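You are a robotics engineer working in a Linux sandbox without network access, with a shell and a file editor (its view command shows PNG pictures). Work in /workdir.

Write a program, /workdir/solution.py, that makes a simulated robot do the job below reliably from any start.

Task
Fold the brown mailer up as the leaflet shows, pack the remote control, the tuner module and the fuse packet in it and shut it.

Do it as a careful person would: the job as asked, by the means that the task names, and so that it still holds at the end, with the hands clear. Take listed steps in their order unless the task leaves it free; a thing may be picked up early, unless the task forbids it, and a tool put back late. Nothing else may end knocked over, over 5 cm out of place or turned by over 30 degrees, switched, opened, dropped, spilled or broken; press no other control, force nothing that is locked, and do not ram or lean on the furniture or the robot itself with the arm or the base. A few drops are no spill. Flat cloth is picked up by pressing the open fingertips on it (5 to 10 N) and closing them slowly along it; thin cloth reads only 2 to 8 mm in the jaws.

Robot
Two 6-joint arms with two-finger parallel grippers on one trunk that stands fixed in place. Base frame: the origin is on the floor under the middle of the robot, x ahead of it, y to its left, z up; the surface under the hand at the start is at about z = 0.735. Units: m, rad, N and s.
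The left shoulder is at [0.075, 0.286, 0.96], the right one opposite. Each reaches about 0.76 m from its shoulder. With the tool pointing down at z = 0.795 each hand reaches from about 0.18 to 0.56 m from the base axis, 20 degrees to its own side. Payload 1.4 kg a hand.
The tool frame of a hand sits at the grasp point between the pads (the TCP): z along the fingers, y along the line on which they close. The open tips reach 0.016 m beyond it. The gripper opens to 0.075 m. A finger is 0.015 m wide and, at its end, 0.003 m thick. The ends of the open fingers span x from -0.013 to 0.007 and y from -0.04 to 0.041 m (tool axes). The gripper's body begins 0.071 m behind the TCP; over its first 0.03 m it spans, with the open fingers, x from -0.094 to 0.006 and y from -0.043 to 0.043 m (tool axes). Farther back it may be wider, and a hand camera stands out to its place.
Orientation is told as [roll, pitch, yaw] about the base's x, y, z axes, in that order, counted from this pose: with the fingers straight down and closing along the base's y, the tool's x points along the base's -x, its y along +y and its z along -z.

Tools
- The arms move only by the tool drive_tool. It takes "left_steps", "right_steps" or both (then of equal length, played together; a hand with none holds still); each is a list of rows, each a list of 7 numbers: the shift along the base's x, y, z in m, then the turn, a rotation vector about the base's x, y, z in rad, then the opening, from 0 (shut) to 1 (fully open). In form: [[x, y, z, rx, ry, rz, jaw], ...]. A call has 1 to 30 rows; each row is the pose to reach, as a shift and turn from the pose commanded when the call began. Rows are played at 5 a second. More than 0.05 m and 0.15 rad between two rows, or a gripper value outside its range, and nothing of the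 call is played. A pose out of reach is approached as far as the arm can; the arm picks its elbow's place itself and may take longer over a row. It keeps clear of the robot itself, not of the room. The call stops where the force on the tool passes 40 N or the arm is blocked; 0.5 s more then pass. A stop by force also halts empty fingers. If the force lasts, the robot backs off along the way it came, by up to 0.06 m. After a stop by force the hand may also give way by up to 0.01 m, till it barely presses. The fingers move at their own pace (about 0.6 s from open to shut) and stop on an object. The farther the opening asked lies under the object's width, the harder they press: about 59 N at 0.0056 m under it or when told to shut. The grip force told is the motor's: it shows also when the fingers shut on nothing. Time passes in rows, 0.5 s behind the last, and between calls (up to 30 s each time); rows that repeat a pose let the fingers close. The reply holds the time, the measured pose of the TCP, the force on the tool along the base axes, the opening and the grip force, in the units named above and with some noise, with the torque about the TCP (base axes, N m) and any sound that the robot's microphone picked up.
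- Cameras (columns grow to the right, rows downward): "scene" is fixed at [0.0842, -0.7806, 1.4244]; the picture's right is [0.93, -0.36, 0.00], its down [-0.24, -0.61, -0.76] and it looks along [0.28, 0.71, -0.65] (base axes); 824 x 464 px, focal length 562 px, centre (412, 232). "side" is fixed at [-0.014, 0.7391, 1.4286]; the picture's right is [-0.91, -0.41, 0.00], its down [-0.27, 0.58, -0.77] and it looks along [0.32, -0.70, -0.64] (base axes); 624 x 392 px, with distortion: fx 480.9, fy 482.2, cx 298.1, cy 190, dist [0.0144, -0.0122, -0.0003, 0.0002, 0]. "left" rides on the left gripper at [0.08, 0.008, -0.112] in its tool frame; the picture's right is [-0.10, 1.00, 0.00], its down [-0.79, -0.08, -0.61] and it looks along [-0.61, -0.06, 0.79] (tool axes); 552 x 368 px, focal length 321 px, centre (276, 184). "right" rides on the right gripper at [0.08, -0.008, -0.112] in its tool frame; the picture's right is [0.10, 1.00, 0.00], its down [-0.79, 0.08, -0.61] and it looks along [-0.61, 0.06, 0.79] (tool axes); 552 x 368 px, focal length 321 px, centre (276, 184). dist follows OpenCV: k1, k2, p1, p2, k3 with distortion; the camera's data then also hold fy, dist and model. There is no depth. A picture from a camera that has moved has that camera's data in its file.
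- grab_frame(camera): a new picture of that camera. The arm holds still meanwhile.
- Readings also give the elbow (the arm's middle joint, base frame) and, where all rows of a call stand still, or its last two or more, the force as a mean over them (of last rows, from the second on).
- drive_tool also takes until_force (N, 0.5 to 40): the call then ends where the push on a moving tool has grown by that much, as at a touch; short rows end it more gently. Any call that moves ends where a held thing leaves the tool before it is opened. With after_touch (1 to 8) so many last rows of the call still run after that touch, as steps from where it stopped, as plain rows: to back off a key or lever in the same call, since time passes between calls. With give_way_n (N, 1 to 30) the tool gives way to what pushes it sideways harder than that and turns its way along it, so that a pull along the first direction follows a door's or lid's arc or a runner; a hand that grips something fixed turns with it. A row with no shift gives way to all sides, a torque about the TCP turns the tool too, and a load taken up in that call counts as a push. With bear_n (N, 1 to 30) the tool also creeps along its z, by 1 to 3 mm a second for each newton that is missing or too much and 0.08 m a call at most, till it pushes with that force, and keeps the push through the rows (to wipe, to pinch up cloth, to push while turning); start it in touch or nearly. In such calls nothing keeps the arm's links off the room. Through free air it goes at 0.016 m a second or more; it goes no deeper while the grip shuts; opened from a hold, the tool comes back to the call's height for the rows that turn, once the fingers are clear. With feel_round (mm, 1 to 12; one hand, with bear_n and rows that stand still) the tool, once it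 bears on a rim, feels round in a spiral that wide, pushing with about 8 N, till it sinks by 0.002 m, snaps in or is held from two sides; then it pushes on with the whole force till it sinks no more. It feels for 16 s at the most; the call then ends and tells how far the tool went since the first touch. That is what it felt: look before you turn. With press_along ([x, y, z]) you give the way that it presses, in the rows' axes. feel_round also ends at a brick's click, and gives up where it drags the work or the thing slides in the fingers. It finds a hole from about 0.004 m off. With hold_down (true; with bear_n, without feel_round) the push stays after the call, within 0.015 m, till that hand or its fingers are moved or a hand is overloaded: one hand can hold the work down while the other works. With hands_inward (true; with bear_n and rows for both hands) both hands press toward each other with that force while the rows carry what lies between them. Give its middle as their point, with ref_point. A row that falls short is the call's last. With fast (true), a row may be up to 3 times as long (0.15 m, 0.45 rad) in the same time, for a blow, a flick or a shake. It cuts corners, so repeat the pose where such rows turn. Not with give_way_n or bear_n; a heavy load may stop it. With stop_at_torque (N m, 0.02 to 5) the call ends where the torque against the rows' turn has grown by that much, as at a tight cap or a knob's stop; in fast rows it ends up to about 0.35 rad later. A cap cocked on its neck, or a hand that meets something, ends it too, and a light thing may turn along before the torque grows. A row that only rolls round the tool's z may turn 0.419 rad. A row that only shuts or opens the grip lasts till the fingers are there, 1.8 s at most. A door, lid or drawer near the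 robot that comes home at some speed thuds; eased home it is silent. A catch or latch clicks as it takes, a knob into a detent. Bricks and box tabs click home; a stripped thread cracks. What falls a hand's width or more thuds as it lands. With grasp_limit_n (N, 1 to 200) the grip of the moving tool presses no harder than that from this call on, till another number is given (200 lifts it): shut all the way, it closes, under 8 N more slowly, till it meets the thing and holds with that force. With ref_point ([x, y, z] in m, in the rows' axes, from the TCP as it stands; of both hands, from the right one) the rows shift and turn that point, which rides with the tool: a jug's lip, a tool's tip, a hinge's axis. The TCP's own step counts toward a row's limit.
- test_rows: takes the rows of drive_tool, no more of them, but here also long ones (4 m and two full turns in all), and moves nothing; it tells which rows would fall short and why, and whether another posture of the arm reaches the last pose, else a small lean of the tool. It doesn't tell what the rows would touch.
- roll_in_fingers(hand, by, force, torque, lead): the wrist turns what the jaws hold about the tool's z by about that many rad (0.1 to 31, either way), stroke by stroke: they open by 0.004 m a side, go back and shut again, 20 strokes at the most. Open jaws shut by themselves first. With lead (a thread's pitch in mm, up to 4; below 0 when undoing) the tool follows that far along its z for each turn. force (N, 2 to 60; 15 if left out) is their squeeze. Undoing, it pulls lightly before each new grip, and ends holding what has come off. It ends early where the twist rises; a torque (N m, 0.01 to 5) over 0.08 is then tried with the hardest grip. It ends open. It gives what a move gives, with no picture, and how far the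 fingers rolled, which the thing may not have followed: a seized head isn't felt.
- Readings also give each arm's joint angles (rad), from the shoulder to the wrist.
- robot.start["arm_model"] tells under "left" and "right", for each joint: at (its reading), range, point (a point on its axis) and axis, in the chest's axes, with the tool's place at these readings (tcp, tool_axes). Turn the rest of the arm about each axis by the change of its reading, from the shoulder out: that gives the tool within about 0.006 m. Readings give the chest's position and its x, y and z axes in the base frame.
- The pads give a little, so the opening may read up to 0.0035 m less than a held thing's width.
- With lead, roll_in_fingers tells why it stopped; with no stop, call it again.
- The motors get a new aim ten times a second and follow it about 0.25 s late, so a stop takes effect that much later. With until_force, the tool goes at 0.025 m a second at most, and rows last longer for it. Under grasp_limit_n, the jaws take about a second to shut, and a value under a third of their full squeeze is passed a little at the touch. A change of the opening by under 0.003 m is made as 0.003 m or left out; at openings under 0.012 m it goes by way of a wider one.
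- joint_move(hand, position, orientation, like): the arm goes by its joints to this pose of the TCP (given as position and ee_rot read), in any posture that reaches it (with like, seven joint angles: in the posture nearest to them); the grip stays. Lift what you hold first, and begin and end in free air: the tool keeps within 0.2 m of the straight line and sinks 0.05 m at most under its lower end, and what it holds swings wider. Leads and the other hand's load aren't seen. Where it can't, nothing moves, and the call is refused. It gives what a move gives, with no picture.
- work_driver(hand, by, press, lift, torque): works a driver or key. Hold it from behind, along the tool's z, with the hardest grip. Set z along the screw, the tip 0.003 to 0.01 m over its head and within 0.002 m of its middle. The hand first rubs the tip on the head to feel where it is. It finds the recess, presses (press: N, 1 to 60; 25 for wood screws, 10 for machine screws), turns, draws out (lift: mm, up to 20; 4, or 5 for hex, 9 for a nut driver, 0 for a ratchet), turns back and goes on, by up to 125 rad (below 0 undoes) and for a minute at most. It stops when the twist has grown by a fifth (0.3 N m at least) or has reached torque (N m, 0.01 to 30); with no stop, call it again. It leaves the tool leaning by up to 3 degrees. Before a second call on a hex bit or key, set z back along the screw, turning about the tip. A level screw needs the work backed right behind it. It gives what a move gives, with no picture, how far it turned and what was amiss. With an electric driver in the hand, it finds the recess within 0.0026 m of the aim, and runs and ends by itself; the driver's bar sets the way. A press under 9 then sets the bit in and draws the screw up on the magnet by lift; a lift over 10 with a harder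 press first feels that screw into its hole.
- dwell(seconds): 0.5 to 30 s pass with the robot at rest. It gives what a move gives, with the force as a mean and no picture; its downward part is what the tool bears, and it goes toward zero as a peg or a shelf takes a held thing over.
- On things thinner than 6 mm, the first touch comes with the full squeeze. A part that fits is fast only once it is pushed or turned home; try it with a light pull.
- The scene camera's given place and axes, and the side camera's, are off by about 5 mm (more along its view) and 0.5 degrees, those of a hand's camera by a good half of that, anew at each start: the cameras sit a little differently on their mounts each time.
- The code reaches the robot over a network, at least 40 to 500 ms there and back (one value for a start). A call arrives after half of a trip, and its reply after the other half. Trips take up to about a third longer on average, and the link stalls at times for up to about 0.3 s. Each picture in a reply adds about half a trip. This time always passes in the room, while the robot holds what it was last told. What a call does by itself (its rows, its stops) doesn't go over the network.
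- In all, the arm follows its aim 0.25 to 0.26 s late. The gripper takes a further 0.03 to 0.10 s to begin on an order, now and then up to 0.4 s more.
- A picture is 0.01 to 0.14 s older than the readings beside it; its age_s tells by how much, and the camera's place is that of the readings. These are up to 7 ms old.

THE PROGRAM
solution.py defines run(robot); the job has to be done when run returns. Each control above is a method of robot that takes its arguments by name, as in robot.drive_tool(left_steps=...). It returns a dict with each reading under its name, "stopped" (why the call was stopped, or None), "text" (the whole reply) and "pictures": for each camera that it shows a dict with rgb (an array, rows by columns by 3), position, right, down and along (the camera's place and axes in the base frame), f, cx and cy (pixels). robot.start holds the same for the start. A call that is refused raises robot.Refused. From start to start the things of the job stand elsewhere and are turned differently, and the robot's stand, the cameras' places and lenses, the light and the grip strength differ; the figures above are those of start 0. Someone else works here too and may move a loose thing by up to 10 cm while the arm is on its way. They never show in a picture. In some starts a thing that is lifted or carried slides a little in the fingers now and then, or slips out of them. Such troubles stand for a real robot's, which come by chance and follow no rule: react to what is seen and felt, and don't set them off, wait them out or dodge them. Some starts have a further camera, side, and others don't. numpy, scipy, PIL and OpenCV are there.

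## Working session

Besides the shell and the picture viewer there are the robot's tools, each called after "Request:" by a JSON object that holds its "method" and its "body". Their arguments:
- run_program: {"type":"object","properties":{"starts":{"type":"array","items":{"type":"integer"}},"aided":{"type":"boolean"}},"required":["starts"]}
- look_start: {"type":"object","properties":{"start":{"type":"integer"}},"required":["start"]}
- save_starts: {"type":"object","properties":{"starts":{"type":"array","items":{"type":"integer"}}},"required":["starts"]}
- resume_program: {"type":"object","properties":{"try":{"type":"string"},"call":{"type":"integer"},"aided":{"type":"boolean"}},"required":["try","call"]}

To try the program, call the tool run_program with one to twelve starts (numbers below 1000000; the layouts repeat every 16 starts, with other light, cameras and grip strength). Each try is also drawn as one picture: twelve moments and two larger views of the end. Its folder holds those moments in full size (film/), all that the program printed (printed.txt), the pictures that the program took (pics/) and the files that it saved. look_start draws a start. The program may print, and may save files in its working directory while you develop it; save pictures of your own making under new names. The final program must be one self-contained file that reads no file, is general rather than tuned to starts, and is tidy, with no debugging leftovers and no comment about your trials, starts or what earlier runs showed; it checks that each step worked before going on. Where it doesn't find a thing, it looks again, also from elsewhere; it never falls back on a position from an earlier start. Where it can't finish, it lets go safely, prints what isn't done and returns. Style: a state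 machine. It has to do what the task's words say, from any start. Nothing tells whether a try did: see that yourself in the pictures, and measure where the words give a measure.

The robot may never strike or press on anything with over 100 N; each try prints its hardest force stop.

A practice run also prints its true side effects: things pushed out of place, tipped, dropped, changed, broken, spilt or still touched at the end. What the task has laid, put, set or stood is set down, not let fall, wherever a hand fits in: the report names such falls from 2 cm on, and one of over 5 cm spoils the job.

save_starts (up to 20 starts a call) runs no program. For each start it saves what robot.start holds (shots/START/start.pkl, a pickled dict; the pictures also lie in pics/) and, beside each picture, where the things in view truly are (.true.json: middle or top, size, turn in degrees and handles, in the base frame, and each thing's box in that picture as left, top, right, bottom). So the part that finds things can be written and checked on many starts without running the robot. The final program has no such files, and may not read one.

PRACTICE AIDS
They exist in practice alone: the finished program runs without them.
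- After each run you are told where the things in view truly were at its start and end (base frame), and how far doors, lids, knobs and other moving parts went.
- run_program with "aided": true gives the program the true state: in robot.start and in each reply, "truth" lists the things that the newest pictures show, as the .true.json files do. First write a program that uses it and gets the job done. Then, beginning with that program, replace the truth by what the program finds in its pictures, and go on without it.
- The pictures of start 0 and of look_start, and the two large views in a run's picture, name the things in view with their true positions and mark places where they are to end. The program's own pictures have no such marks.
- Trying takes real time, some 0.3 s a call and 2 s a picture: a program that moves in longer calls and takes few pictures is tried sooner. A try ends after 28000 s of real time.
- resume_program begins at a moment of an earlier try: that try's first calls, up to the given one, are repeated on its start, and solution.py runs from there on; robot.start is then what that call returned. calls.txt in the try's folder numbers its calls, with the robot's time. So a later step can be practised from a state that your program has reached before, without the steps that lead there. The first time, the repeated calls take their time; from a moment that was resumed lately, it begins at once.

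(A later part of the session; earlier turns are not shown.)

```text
truly, at the end (base frame, m): brown mailer middle [0.385, -0.038, 0.747], turned -91.0 degrees; brown mailer right lid wing middle [0.38, -0.124, 0.831], turned to 92.2 degrees (shut 90.0, open 0.0); brown mailer right wall top middle [0.384, -0.133, 0.819], turned to 89.0 degrees (shut 90.0, open 0.0); brown mailer left lid wing middle [0.382, 0.047, 0.831], turned to 93.9 degrees (shut 90.0, open 0.0); brown mailer left wall top middle [0.386, 0.057, 0.819], turned to 88.8 degrees (shut 90.0, open 0.0); brown mailer right outer wall middle [0.384, -0.137, 0.783], turned to 89.6 degrees (shut 90.0, open 0.0); brown mailer right inner wall middle [0.384, -0.13, 0.784], turned to 90.4 degrees (shut 90.0, open 0.0); brown mailer left outer wall middle [0.386, 0.06, 0.783], turned to 89.6 degrees (shut 90.0, open 0.0); brown mailer left inner wall middle [0.386, 0.053, 0.784], turned to 90.6 degrees (shut 90.0, open 0.0); brown mailer tuck flap middle [0.323, -0.038, 0.879], turned to 50.2 degrees (shut 90.0, open 0.0); brown mailer lid middle [0.397, -0.038, 0.852], turned to 50.9 degrees (shut 90.0, open 0.0); brown mailer front wall middle [0.329, -0.038, 0.783], turned to 90.9 degrees (shut 90.0, open 0.0); brown mailer back wall middle [0.441, -0.039, 0.783], turned to 91.1 degrees (shut 90.0, open 0.0); black work board middle [0.489, -0.105, 0.74], turned -90.0 degrees
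truly, parts that move: brown mailer left front ear turns from 90 (shut) to 0 (open) degrees: -0 at the start, -3 to 172 on the way, 89.5 at the end; brown mailer right front ear turns from 90 (shut) to 0 (open) degrees: -0 at the start, -3 to 172 on the way, 89.5 at the end; brown mailer right wall top turns from 90 (shut) to 0 (open) degrees: -0 at the start, -0 to 91 on the way, 89 at the end; brown mailer right outer wall turns from 90 (shut) to 0 (open) degrees: 0 at the start, -0.3 to 90.4 on the way, 89.6 at the end; brown mailer right inner wall turns from 90 (shut) to 0 (open) degrees: -0 at the start, -0 to 124.1 on the way, 90.4 at the end; brown mailer front wall turns from 90 (shut) to 0 (open) degrees: 0 at the start, 0 to 136.2 on the way, 90.9 at the end; brown mailer left outer wall turns from 90 (shut) to 0 (open) degrees: 0 at the start, -0.1 to 90.3 on the way, 89.6 at the end; brown mailer left wall top turns from 90 (shut) to 0 (open) degrees: -0 at the start, -0.1 to 89.9 on the way, 88.8 at the end

start 226: the program ran to its end; ended at 683 s after 365 calls; force stops 0; side effects: none; picture: runs/041_start226/film.png
truly, at the start (base frame, m): brown mailer middle [0.41, -0.087, 0.747], turned -89.0 degrees; remote control middle [0.469, 0.34, 0.754], turned -163.0 degrees; brown mailer inside top [0.414, -0.087, 0.749], turned -89.0 degrees; tuner module middle [0.599, -0.318, 0.754], turned 122.0 degrees; fuse packet middle [0.389, -0.507, 0.754], turned 56.0 degrees; brown mailer right inner wall middle [0.413, -0.298, 0.747], turned to -0.0 degrees (shut 90.0, open 0.0); brown mailer left front ear middle [0.318, 0.032, 0.747], turned to -0.0 degrees (shut 90.0, open 0.0); brown mailer right wall top middle [0.412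, -0.26, 0.747], turned to -0.0 degrees (shut 90.0, open 0.0); brown mailer front wall middle [0.318, -0.088, 0.747], turned to 0.0 degrees (shut 90.0, open 0.0); brown mailer right front ear middle [0.321, -0.208, 0.747], turned to -0.0 degrees (shut 90.0, open 0.0); brown mailer right outer wall middle [0.412, -0.221, 0.747], turned to 0.0 degrees (shut 90.0, open 0.0); brown mailer left outer wall middle [0.409, 0.047, 0.747], turned to 0.0 degrees (shut 90.0, open 0.0); brown mailer left wall top middle [0.408, 0.086, 0.747], turned to -0.0 degrees (shut 90.0, open 0.0); brown mailer right back ear middle [0.502, -0.206, 0.747], turned to 0.0 degrees (shut 90.0, open 0.0); brown mailer left inner wall middle [0.408, 0.124, 0.747], turned to -0.0 degrees (shut 90.0, open 0.0); brown mailer left back ear middle [0.499, 0.034, 0.747], turned to 0.0 degrees (shut 90.0, open 0.0)
truly, at the end (base frame, m): brown mailer middle [0.387, -0.01, 0.747], turned -89.0 degrees; brown mailer right lid wing middle [0.384, -0.095, 0.832], turned to 94.4 degrees (shut 90.0, open 0.0); brown mailer right wall top middle [0.388, -0.105, 0.819], turned to 89.9 degrees (shut 90.0, open 0.0); brown mailer left lid wing middle [0.382, 0.075, 0.832], turned to 93.1 degrees (shut 90.0, open 0.0); brown mailer left wall top middle [0.386, 0.085, 0.819], turned to 88.5 degrees (shut 90.0, open 0.0); brown mailer right outer wall middle [0.388, -0.109, 0.783], turned to 89.6 degrees (shut 90.0, open 0.0); brown mailer left outer wall middle [0.386, 0.088, 0.783], turned to 89.6 degrees (shut 90.0, open 0.0); brown mailer right inner wall middle [0.388, -0.101, 0.784], turned to 89.5 degrees (shut 90.0, open 0.0); brown mailer left inner wall middle [0.386, 0.081, 0.784], turned to 90.9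 degrees (shut 90.0, open 0.0); brown mailer tuck flap middle [0.324, -0.011, 0.882], turned to 46.7 degrees (shut 90.0, open 0.0); brown mailer lid middle [0.399, -0.01, 0.853], turned to 50.5 degrees (shut 90.0, open 0.0); brown mailer front wall middle [0.331, -0.011, 0.783], turned to 90.7 degrees (shut 90.0, open 0.0); black work board middle [0.49, -0.086, 0.74], turned -89.0 degrees
truly, parts that move: brown mailer right inner wall turns from 90 (shut) to 0 (open) degrees: -0 at the start, -0 to 123.9 on the way, 89.5 at the end; brown mailer left front ear turns from 90 (shut) to 0 (open) degrees: -0 at the start, -1.2 to 172 on the way, 89.5 at the end; brown mailer right wall top turns from 90 (shut) to 0 (open) degrees: -0 at the start, -0.1 to 91.7 on the way, 89.9 at the end; brown mailer front wall turns from 90 (shut) to 0 (open) degrees: 0 at the start, 0 to 134.9 on the way, 90.7 at the end; brown mailer right front ear turns from 90 (shut) to 0 (open) degrees: -0 at the start, -1.2 to 172 on the way, 89.5 at the end; brown mailer right outer wall turns from 90 (shut) to 0 (open) degrees: 0 at the start, 0 to 90.4 on the way, 89.6 at the end; brown mailer left outer wall turns from 90 (shut) to 0 (open) degrees: 0 at the start, -0.1 to 90.4 on the way, 89.6 at the end; brown mailer left wall top turns from 90 (shut) to 0 (open) degrees: -0 at the start, -0.1 to 90.2 on the way, 88.5 at the end

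start 227: the program ran to its end; ended at 690 s after 357 calls; force stops 0; side effects: none; picture: runs/041_start227/film.png
truly, at the start (base frame, m): brown mailer middle [0.362, 0.1, 0.747], turned -90.0 degrees; remote control middle [0.403, 0.491, 0.754], turned 94.0 degrees; brown mailer inside top [0.366, 0.1, 0.749], turned -90.0 degrees; tuner module middle [0.561, -0.256, 0.754], turned 95.0 degrees; fuse packet middle [0.282, -0.236, 0.754], turned 47.0 degrees; brown mailer left outer wall middle [0.362, 0.234, 0.747], turned to 0.0 degrees (shut 90.0, open 0.0); brown mailer right inner wall middle [0.362, -0.111, 0.747], turned to -0.0 degrees (shut 90.0, open 0.0); brown mailer left front ear middle [0.271, 0.22, 0.747], turned to -0.0 degrees (shut 90.0, open 0.0); brown mailer left wall top middle [0.362, 0.273, 0.747], turned to -0.0 degrees (shut 90.0, open 0.0); brown mailer right wall top middle [0.362, -0.073, 0.747], turned to -0.0 degrees (shut 90.0, open 0.0); brown mailer left inner wall middle [0.362, 0.311, 0.747], turned to -0.0 degrees (shut 90.0, open 0.0); brown mailer right outer wall middle [0.362, -0.034, 0.747], turned to 0.0 degrees (shut 90.0, open 0.0); brown mailer right front ear middle [0.271, -0.02, 0.747], turned to -0.0 degrees (shut 90.0, open 0.0); brown mailer left back ear middle [0.453, 0.22, 0.747], turned to 0.0 degrees (shut 90.0, open 0.0); brown mailer front wall middle [0.27, 0.1, 0.747], turned to 0.0 degrees (shut 90.0, open 0.0); brown mailer right back ear middle [0.453, -0.02, 0.747], turned to 0.0 degrees (shut 90.0, open 0.0)
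truly, at the end (base frame, m): brown mailer middle [0.395, 0.034, 0.747], turned -90.0 degrees; brown mailer inside top [0.399, 0.034, 0.749], turned -90.0 degrees; tuner module middle [0.401, 0.029, 0.773], turned 179.0 degrees; fuse packet middle [0.402, 0.028, 0.789], turned 178.0 degrees; brown mailer left lid wing middle [0.39, 0.12, 0.832], turned to 93.3 degrees (shut 90.0, open 0.0); brown mailer left wall top middle [0.394, 0.129, 0.819], turned to 89.2 degrees (shut 90.0, open 0.0); brown mailer right lid wing middle [0.391, -0.051, 0.832], turned to 93.1 degrees (shut 90.0, open 0.0); brown mailer right wall top middle [0.395, -0.061, 0.818], turned to 91.2 degrees (shut 90.0, open 0.0); brown mailer left outer wall middle [0.394, 0.133, 0.783], turned to 89.6 degrees (shut 90.0, open 0.0); brown mailer right outer wall middle [0.395, -0.064, 0.783], turned to 89.6 degrees (shut 90.0, open 0.0); brown mailer left inner wall middle [0.394, 0.126, 0.784], turned to 90.2 degrees (shut 90.0, open 0.0); brown mailer right inner wall middle [0.395, -0.057, 0.783], turned to 88.2 degrees (shut 90.0, open 0.0); brown mailer tuck flap middle [0.333, 0.034, 0.88], turned to 50.6 degrees (shut 90.0, open 0.0); brown mailer lid middle [0.407, 0.034, 0.853], turned to 50.6 degrees (shut 90.0, open 0.0); black work board middle [0.442, 0.1, 0.74], turned -90.0 degrees; brown mailer front wall middle [0.339, 0.034, 0.783], turned to 90.9 degrees (shut 90.0, open 0.0)
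truly, parts that move: brown mailer left outer wall turns from 90 (shut) to 0 (open) degrees: 0 at the start, -0.1 to 90.4 on the way, 89.6 at the end; brown mailer right inner wall turns from 90 (shut) to 0 (open) degrees: -0 at the start, -0 to 105.7 on the way, 88.2 at the end; brown mailer left front ear turns from 90 (shut) to 0 (open) degrees: -0 at the start, -2 to 172 on the way, 89.5 at the end; brown mailer left wall top turns from 90 (shut) to 0 (open) degrees: -0 at the start, -0 to 91.4 on the way, 89.2 at the end; brown mailer right wall top turns from 90 (shut) to 0 (open) degrees: -0 at the start, -0 to 92.9 on the way, 91.2 at the end; brown mailer left inner wall turns from 90 (shut) to 0 (open) degrees: -0 at the start, -0 to 123.6 on the way, 90.2 at the end; brown mailer right outer wall turns from 90 (shut) to 0 (open) degrees: 0 at the start, 0 to 89.8 on the way, 89.6 at the end; brown mailer right front ear turns from 90 (shut) to 0 (open) degrees: -0 at the start, -2 to 172 on the way, 89.5 at the end

start 230: the program ran to its end; ended at 605 s after 343 calls; force stops 0; side effects: none; picture: runs/041_start230/film.png
truly, at the start (base frame, m): brown mailer middle [0.31, -0.045, 0.747], turned -91.0 degrees; remote control middle [0.323, 0.356, 0.754], turned -44.0 degrees; brown mailer inside top [0.314, -0.045, 0.749], turned -91.0 degrees; tuner module middle [0.469, -0.282, 0.754], turned -169.0 degrees; fuse packet middle [0.266, -0.371, 0.754], turned -103.0 degrees; brown mailer left outer wall middle [0.312, 0.089, 0.747], turned to 0.0 degrees (shut 90.0, open 0.0); brown mailer left front ear middle [0.221, 0.077, 0.747], turned to -0.0 degrees (shut 90.0, open 0.0); brown mailer left wall top middle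 [0.313, 0.128, 0.747], turned to -0.0 degrees (shut 90.0, open 0.0); brown mailer left inner wall middle [0.313, 0.166, 0.747], turned to -0.0 degrees (shut 90.0, open 0.0); brown mailer front wall middle [0.218, -0.043, 0.747], turned to 0.0 degrees (shut 90.0, open 0.0); brown mailer left back ear middle [0.402, 0.074, 0.747], turned to 0.0 degrees (shut 90.0, open 0.0); brown mailer right inner wall middle [0.307, -0.256, 0.747], turned to -0.0 degrees (shut 90.0, open 0.0); brown mailer right wall top middle [0.307, -0.218, 0.747], turned to -0.0 degrees (shut 90.0, open 0.0); brown mailer back wall middle [0.402, -0.046, 0.747], turned to -0.0 degrees (shut 90.0, open 0.0); black work board middle [0.39, -0.046, 0.74], turned -91.0 degrees; brown mailer right outer wall middle [0.308, -0.179, 0.747], turned to 0.0 degrees (shut 90.0, open 0.0)
truly, at the end (base frame, m): brown mailer middle [0.404, -0.002, 0.747], turned -94.0 degrees; brown mailer right lid wing middle [0.394, -0.086, 0.832], turned to 95.8 degrees (shut 90.0, open 0.0); brown mailer right wall top middle [0.397, -0.097, 0.819], turned to 89.7 degrees (shut 90.0, open 0.0); brown mailer left lid wing middle [0.406, 0.084, 0.832], turned to 92.0 degrees (shut 90.0, open 0.0); brown mailer left wall top middle [0.41, 0.093, 0.819], turned to 90.2 degrees (shut 90.0, open 0.0); brown mailer right outer wall middle [0.397, -0.101, 0.783], turned to 89.6 degrees (shut 90.0, open 0.0); brown mailer right inner wall middle [0.397, -0.094, 0.784], turned to 89.7 degrees (shut 90.0, open 0.0); brown mailer left outer wall middle [0.411, 0.096, 0.783], turned to 89.6 degrees (shut 90.0, open 0.0); brown mailer left inner wall middle [0.41, 0.089, 0.784], turned to 89.3 degrees (shut 90.0, open 0.0);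 brown mailer tuck flap middle [0.341, 0.002, 0.885], turned to 40.9 degrees (shut 90.0, open 0.0); brown mailer lid middle [0.416, -0.003, 0.853], turned to 50.7 degrees (shut 90.0, open 0.0); black work board middle [0.39, -0.046, 0.74], turned -91.0 degrees; brown mailer front wall middle [0.347, 0.002, 0.783], turned to 90.0 degrees (shut 90.0, open 0.0); brown mailer back wall middle [0.459, -0.006, 0.783], turned to 91.1 degrees (shut 90.0, open 0.0)
truly, parts that move: brown mailer left outer wall turns from 90 (shut) to 0 (open) degrees: 0 at the start, 0 to 89.8 on the way, 89.6 at the end; brown mailer left front ear turns from 90 (shut) to 0 (open) degrees: -0 at the start, -1 to 172 on the way, 89.5 at the end; brown mailer left wall top turns from 90 (shut) to 0 (open) degrees: -0 at the start, -0 to 95.8 on the way, 90.2 at the end; brown mailer left inner wall turns from 90 (shut) to 0 (open) degrees: -0 at the start, -0 to 103.4 on the way, 89.3 at the end; brown mailer front wall turns from 90 (shut) to 0 (open) degrees: 0 at the start, 0 to 134.6 on the way, 90 at the end; brown mailer left back ear turns from 90 (shut) to 0 (open) degrees: 0 at the start, 0 to 171.3 on the way, 89.5 at the end; brown mailer right inner wall turns from 90 (shut) to 0 (open) degrees: -0 at the start, -0 to 123.4 on the way, 89.7 at the end; brown mailer right wall top turns from 90 (shut) to 0 (open) degrees: -0 at the start, -0 to 91.4 on the way, 89.7 at the end

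start 238: the program ran to its end; ended at 731 s after 358 calls; force stops 0; side effects: none; picture: runs/041_start238/film.png
truly, at the start (base frame, m): brown mailer middle [0.367, -0.07, 0.747], turned -90.0 degrees; remote control middle [0.37, 0.34, 0.754], turned 83.0 degrees; brown mailer inside top [0.371, -0.07, 0.749], turned -90.0 degrees; tuner module middle [0.579, -0.333, 0.754], turned -142.0 degrees; fuse packet middle [0.45, -0.409, 0.754], turned -147.0 degrees; brown mailer left front ear middle [0.276, 0.05, 0.747], turned to -0.0 degrees (shut 90.0, open 0.0); brown mailer left outer wall middle [0.367, 0.064, 0.747], turned to 0.0 degrees (shut 90.0, open 0.0); brown mailer left wall top middle [0.367, 0.103, 0.747], turned to -0.0 degrees (shut 90.0, open 0.0); brown mailer front wall middle [0.275, -0.07, 0.747], turned to 0.0 degrees (shut 90.0, open 0.0); brown mailer right inner wall middle [0.367, -0.281, 0.747], turned to -0.0 degrees (shut 90.0, open 0.0); brown mailer right wall top middle [0.367, -0.243, 0.747], turned to -0.0 degrees (shut 90.0, open 0.0); brown mailer left inner wall middle [0.367, 0.141, 0.747], turned to -0.0 degrees (shut 90.0, open 0.0); brown mailer right outer wall middle [0.367, -0.204, 0.747], turned to 0.0 degrees (shut 90.0, open 0.0); brown mailer right front ear middle [0.276, -0.19, 0.747], turned to -0.0 degrees (shut 90.0, open 0.0); brown mailer left back ear middle [0.458, 0.05, 0.747], turned to 0.0 degrees (shut 90.0, open 0.0); brown mailer right back ear middle [0.458, -0.19, 0.747], turned to 0.0 degrees (shut 90.0, open 0.0)
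truly, at the end (base frame, m): brown mailer middle [0.387, -0.017, 0.747], turned -87.0 degrees; brown mailer right wall top middle [0.392, -0.112, 0.819], turned to 90.1 degrees (shut 90.0, open 0.0); brown mailer left wall top middle [0.383, 0.078, 0.819], turned to 89.3 degrees (shut 90.0, open 0.0); brown mailer right outer wall middle [0.392, -0.116, 0.783], turned to 89.6 degrees (shut 90.0, open 0.0); brown mailer left outer wall middle [0.382, 0.081, 0.783], turned to 89.6 degrees (shut 90.0, open 0.0); brown mailer right inner wall middle [0.391, -0.108, 0.784], turned to 89.4 degrees (shut 90.0, open 0.0); brown mailer right lid wing middle [0.393, -0.102, 0.79], turned to 93.5 degrees (shut 90.0, open 0.0); brown mailer left inner wall middle [0.383, 0.074, 0.784], turned to 90.1 degrees (shut 90.0, open 0.0); brown mailer left lid wing middle [0.385, 0.068, 0.79], turned to 93.3 degrees (shut 90.0, open 0.0); brown mailer lid middle [0.387, -0.017, 0.816], turned to 91.3 degrees (shut 90.0, open 0.0); brown mailer front wall middle [0.33, -0.02, 0.783], turned to 89.3 degrees (shut 90.0, open 0.0); black work board middle [0.447, -0.07, 0.74], turned -90.0 degrees; brown mailer back wall middle [0.443, -0.014, 0.783], turned to 91.1 degrees (shut 90.0, open 0.0)
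truly, parts that move: brown mailer left front ear turns from 90 (shut) to 0 (open) degrees: -0 at the start, -1.1 to 172 on the way, 89.5 at the end; brown mailer left outer wall turns from 90 (shut) to 0 (open) degrees: 0 at the start, 0 to 90.4 on the way, 89.6 at the end; brown mailer left wall top turns from 90 (shut) to 0 (open) degrees: -0 at the start, -0 to 91.2 on the way, 89.3 at the end; brown mailer front wall turns from 90 (shut) to 0 (open) degrees: 0 at the start, 0 to 135 on the way, 89.3 at the end; brown mailer right inner wall turns from 90 (shut) to 0 (open) degrees: -0 at the start, -0 to 124.1 on the way, 89.4 at the end; brown mailer right wall top turns from 90 (shut) to 0 (open) degrees: -0 at the start, -0 to 92.1 on the way, 90.1 at the end; brown mailer left inner wall turns from 90 (shut) to 0 (open) degrees: -0 at the start, -0 to 124 on the way, 90.1 at the end; brown mailer right outer wall turns from 90 (shut) to 0 (open) degrees: 0 at the start, 0 to 90.4 on the way, 89.6 at the end
```

```bash
cd /workdir/dev; cat inj.py; ls; for s in 209 216 217 218 219 225 226 227 230 238; do echo "== $s"; grep -hE 'bad|reopen|tuck|TROUBLE|END|inject' ../runs/041_start$s/log.txt | cut -c1-200 | head -20; tail -3 ../runs/041_start$s/printed.txt | cut -c1-200; done
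```

```text
_tuck=type(j).tuck
def bad(s,hand,_tuck=_tuck):
    if s.reopened:return _tuck(s,hand)
    def press(lid,force,off=0.):
        R=along(40,0);return Way(on("lid",at(212,20,-off),{"back":90,"lid":lid}),R,0,-force*Z,speed=.08)
    s.go(hand,Way(at(95,150,200),along(40),0,speed=.2,swing=True),press(0,0,25),*[press(a,a/20) for a in range(0,91,15)],Way(force=-10*Z,rows=10),press(90,0),press(60,0),press(30,0,20),Way(at(40,150,200)))
    s.park(hand);s.see(dict.fromkeys(LID,90),36)
if globals().get('sim') or int(abs(r.start['left_position'][0])*1e4)%3:type(j).tuck=bad
all.sh
an.py
arm.py
ba.py
build.sh
cl.py
dbg.py
df.py
dry.py
ds.py
dv.py
ed.py
em.py
em2.py
et.py
et2.py
ev.py
exp1.py
exp2.py
exp3.py
exp4.py
exp5.py
exp6.py
exp7.py
exp8.py
fake.py
film.py
fit.py
fit0.pkl
fit0.py
fit1.pkl
fr.py
frc.py
inj.py
job.py
k1.py
kin.py
lg.sh
many.sh
mk.py
model.py
mos.png
mosaic.py
mot0.py
mv.py
neg.py
old031
old036
old038
old039
old040
ops.py
pp.py
pr.py
pv.py
real.py
rg.py
rp.py
runner.py
s1.py
s2.py
seq.py
sm.py
st.py
stops.py
sur.py
tab.py
things.py
tips.py
tl.py
tr.py
tr2.py
tv.py
vis.py
== 209
584 TROUBLE packing the three things: the remote control is not squarely in the jaws ['pack', 'pick', 'check_held']
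867 bad (389,-23,2) lid=51 flap=54 ?lid+39 ?flap+33 ?lw-18 ?rw-8
867 END done
== 216
576 tuck (390,1,-1) lid=7 flap=125
594 tuck (390,1,0) lid=91 flap=88 ?lw-13 ?rw-16
594 END done
== 217
496 TROUBLE packing the three things: the tuner module is not squarely in the jaws ['pack', 'carry_in', 'check_held']
694 tuck (403,-3,1) lid=4 flap=130 ?flap-5
712 tuck (401,-4,0) lid=91 flap=88 ?rw-17
712 END done
== 218
595 bad (346,-5,-19) lid=15 q0.27 ?x+41 ?yaw+21 ?lid+59 ?flap-6 ?lw+54 ?rw-90
602 bad (346,-5,-19)  q0.45 ?x-16 ?y+7 ?yaw+11 ?lid-17 ?flap+88 ?lw-78
608 bad (346,-5,-19)  q0.48 ?x+13 ?yaw+7 ?flap+56 ?lw+7 ?rw-19
610 TROUBLE shutting the lid: the mailer is not to be made out ['shut', 'bad', 'see']
630 TROUBLE shutting the lid: the mailer is not to be made out []
649 END done
== 219
594 bad (348,-8,-13) lid=18 q0.31 ?x+36 ?yaw+17 ?lid+33 ?flap+37 ?lw+43 ?rw-67
601 bad (348,-8,-13)  ?lw+6
626 reopen (348,-8,-13) lid=-1 flap=57 ?lw+5
633 tuck (348,-8,-13) lid=7 flap=123
650 tuck (348,-8,-13) lid=91 flap=88 q0.65 ?lw-26 ?rw-17
650 END done
== 225
779 bad (391,-26,-1) lid=51 flap=50 ?lid+39 ?flap+37 ?lw-34 ?rw-17
779 END done
== 226
683 bad (386,-16,0) lid=50 flap=47 q0.63 ?lid+39 ?flap+41
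683 END done
== 227
690 bad (391,27,0) lid=51 q0.65 ?lid+40 ?flap+36 ?lw-21 ?rw-12
690 END done
== 230
605 bad (401,-14,-3) lid=51 flap=41 q0.65 ?lid+39 ?flap+46 ?rw-11
605 END done
== 238
712 tuck (390,-25,3) lid=6 flap=125 ?lw+6
730 tuck (390,-25,3) lid=91 flap=88 ?lw+26 ?rw+27
730 END done
```

```bash
cd /workdir/dev; cat job.py
```

```text
# ---------------------------------------------------------------- the state machine
STATES = {
    "measure": "finding the mailer",
    "place_blank": "bringing it within reach",
    "crease_sides": "creasing the side flaps",
    "front_up": "raising the front wall",
    "front_ears_in": "turning the front ears in",
    "first_side": "raising the back wall and locking one side wall",
    "second_side": "locking the other side wall",
    "release": "setting the tray straight",
    "pack": "packing the three things",
    "bend_wings": "bending the lid's wings",
    "bend_flap": "bending the tuck flap",
    "shut": "shutting the lid"}
TRIES = 4


class Job(Folding, Packing, Closing):
    """Each state skips what is done already, checks its own work and names the state that follows."""

    def __init__(self, rig):
        super().__init__(rig)
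        self.near, self.far = HANDS
        self.packed = self.reopened = 0

    def measure(self):
        if not self.rig.calibrate():
            raise Trouble("the flat mailer was not seen clearly")
        self.park(HANDS, 0)
        self.see()
        return "place_blank"

    def place_blank(self):
        """A far blank is drawn near till its front edge is clear of the board's, which would stop the finger."""
        x, y, _ = self.rig.pose
        self.near, self.far = HANDS if y > 0 else HANDS[::-1]
        if x < 0.347:
            self.slide(min(0.035, 0.355 - x))
        elif x > 0.398:
            self.slide(min(-0.038, 0.39 - x))
        return "crease_sides"

    def crease_sides(self):
        for hand, x in ((self.near, 40), (self.far, 58)):
            ear = hand + " back ear"
            if self.angles[ear] < 70 or self.bend(hand) < 18:
                self.hold(OTHER[hand], x, 50)
                self.see()
                if self.angles[ear] < 70:
                    self.back_ear(hand)
                self.pry_side(hand)
                self.park(OTHER[hand])
            if self.angles[ear] < 70 or self.bend(hand) < 18:
                raise Trouble(f"the {hand} side is not creased")
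        return "front_up"

    def front_up(self):
        for least in (63, 63, 50):
            if self.angles["front"] > least:
                return "front_ears_in"
            self.hold(self.near, 58, 29, 38, 25)
            self.see()
            self.front_wall(self.far)
            self.overfold_front(self.far)
            self.park(self.near)
        raise Trouble("the front wall does not stay up")

    def front_ears_in(self):
        for hand in (self.near, self.far):
            if self.angles[hand + " front ear"] < 76:
                self.see({"front": 74}, 6)
                self.pinch_front(OTHER[hand])
                self.see({"front": 86}, 4)
                self.front_ear(hand)
                self.let_go(OTHER[hand], 0.04)
            if self.angles[hand + " front ear"] < 76:
                raise Trouble(f"the {hand} front ear does not stay in")
        return "first_side"

    def first_side(self):
        self.see({"front": 74, "left front ear": 88, "right front ear": 88}, 12)
        for hand in HANDS:
            self.spread_ears(hand)
        self.raise_back()
        self.span(self.far)
        self.let_go(self.near)
        self.see({"front": 88, "back": 88, self.near + " back ear": 80, self.near + " front ear": 88}, 12)
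        if min(self.angles["front"], self.angles["back"]) < 80:
            raise Trouble("the long walls are not held upright")
        self.close_side(self.near)
        return "second_side"

    def second_side(self):
        if self.rig.arms[self.near].parked:
            self.go(self.near, Way(at(0, 97, 95), across(4, 34), 0.04, speed=0.25, swing=True), Way(at(14, 94, 28)),
                    self.astride(3, 16), self.astride(10, 16))
        else:
            self.let_go(self.far)
        self.see({self.far + " front ear": 85, self.far + " back ear": 80})
        self.close_side(self.far)
        self.fast |= {"front", "back"}
        self.angles.update({"front": 90, "back": 90})
        return "release"

    def release(self):
        """Presses the first side wall fully home, lets go and sets the tray where both hands reach its lid."""
        if not self.rig.arms[self.near].parked:
            self.go(self.near, self.astride(28, 16, 5), self.astride(28, 16, 4), self.astride(3, 16))
            self.go(HANDS, Way(at(14, 94, 22), gap=0.04, rows=3), Way(at(0, 97, 95), across(4, 34)))
        self.park(HANDS)
        self.see()
        if np.hypot(self.rig.pose[0] - LID_X, self.rig.pose[1] / 2.4) > 0.015 or abs(self.rig.pose[2]) > 0.1:
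            self.centre()
        return "pack"

    def pack(self):
        """Packs the next thing on top of those before it."""
        level, name = self.packed, list(THINGS)[self.packed]
        grasp, laid = self.pick(name), False
        if grasp:
            self.carry_in(*grasp)
            laid = self.lay(grasp[0], name, level, grasp[1])
        else:
            self.park(HANDS, 0)
        if not laid and not (name in self.carried and self.in_tray(name, level)):
            raise Trouble(f"the {name} is seen neither in the tray nor within reach")
        self.straighten(name, level)
        self.packed += 1
        return "pack" if self.packed < len(THINGS) else "bend_wings"

    def bend_wings(self):
        if min(self.angles[hand + " wing"] for hand in HANDS) < 35:
            self.crease_wings()
        for hand in (self.near, self.far) * 2:
            if 35 <= self.angles[hand + " wing"] < 85:
                self.flatten_wing(hand)
        if min(self.angles[hand + " wing"] for hand in HANDS) < 80:
            raise Trouble("a wing does not keep its bend")
        return "bend_flap"

    def bend_flap(self):
        for force in (5.5, 6, 6.5):
            if self.angles["flap"] < 48:
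                self.crease_flap(self.near, force)
        if self.angles["flap"] < 30:
            raise Trouble("the flap does not keep its bend")
        return "shut"

    def shut(self):
        """Tucks the lid in; one that springs open again is bent upright for another go."""
        if self.angles["lid"] < (35 if self.reopened else 20):
            self.tuck(self.near)
        if self.angles["lid"] <= 72 and self.reopened < 2:
            self.reopened += 1
            for more in (8, 24):
                if self.angles["lid"] > 14:
                    self.reopen(self.near, min(more + 0.7 * self.angles["lid"], 45))
            return "bend_wings"
        for _ in range(2):
            if 72 < self.angles["lid"] < 88.5:
                self.press_lid(self.near)
        if self.angles["lid"] < 86:
            raise Trouble("the lid does not stay shut")
        if min(self.angles[name] for name in LID) < 55:
            raise Trouble("the flap or a wing has stayed outside")
        return "done"

    def clear(self, aside=0.0):
        """Sets a held thing down, lets go of the mailer and draws both hands back."""
        if self.held:
            (hand, name, spot), self.held = self.held, None
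            if self.rig.arms[hand].gap_read > THINGS[name][0] - 0.0045:
                self.go(hand, Way(self.rig.at(hand)[0] * [1, 1, 0] + 0.1 * Z),
                        Way(spot.p + 0.1 * Z, spot.R, swing=True), Way(spot.p + 0.015 * Z),
                        Way(spot.p + 0.002 * Z, speed=0.03), Way(gap=0.075, rows=3))
        self.rig.move({hand: [Way(rows=3), Way(gap=max(arm.gap, 0.03), rows=3)] for hand, arm in self.rig.arms.items()})
        self.park(HANDS, 90, aside)
        if not self.fast:
            self.angles.update({"front": min(self.angles["front"], 74), "back": min(self.angles["back"], 44)})

    def work(self, state="measure"):
        """Runs the states, each again after a trouble; gives the state that could not be finished, or "done"."""
        troubles = 0
        while state != "done" and troubles < TRIES:
            try:
                if troubles:
                    self.clear(at(25 * (troubles - 1), 0, 0))
                    if state != "measure":
                        self.see(dict(self.angles), 12)
                state, troubles = getattr(self, state)(), 0
            except (Trouble, self.rig.robot.Refused) as trouble:
                print(f"{STATES[state]}: {trouble}")
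                troubles += 1
        return state


def run(robot):
    job = Job(Rig(robot))
    state = job.work()
    if state != "done":
        try:
            job.clear()
        except (Trouble, robot.Refused) as trouble:
            print("The hands could not be drawn back:", trouble)
        print("Not done:", "; ".join(list(STATES.values())[list(STATES).index(state):]))
```

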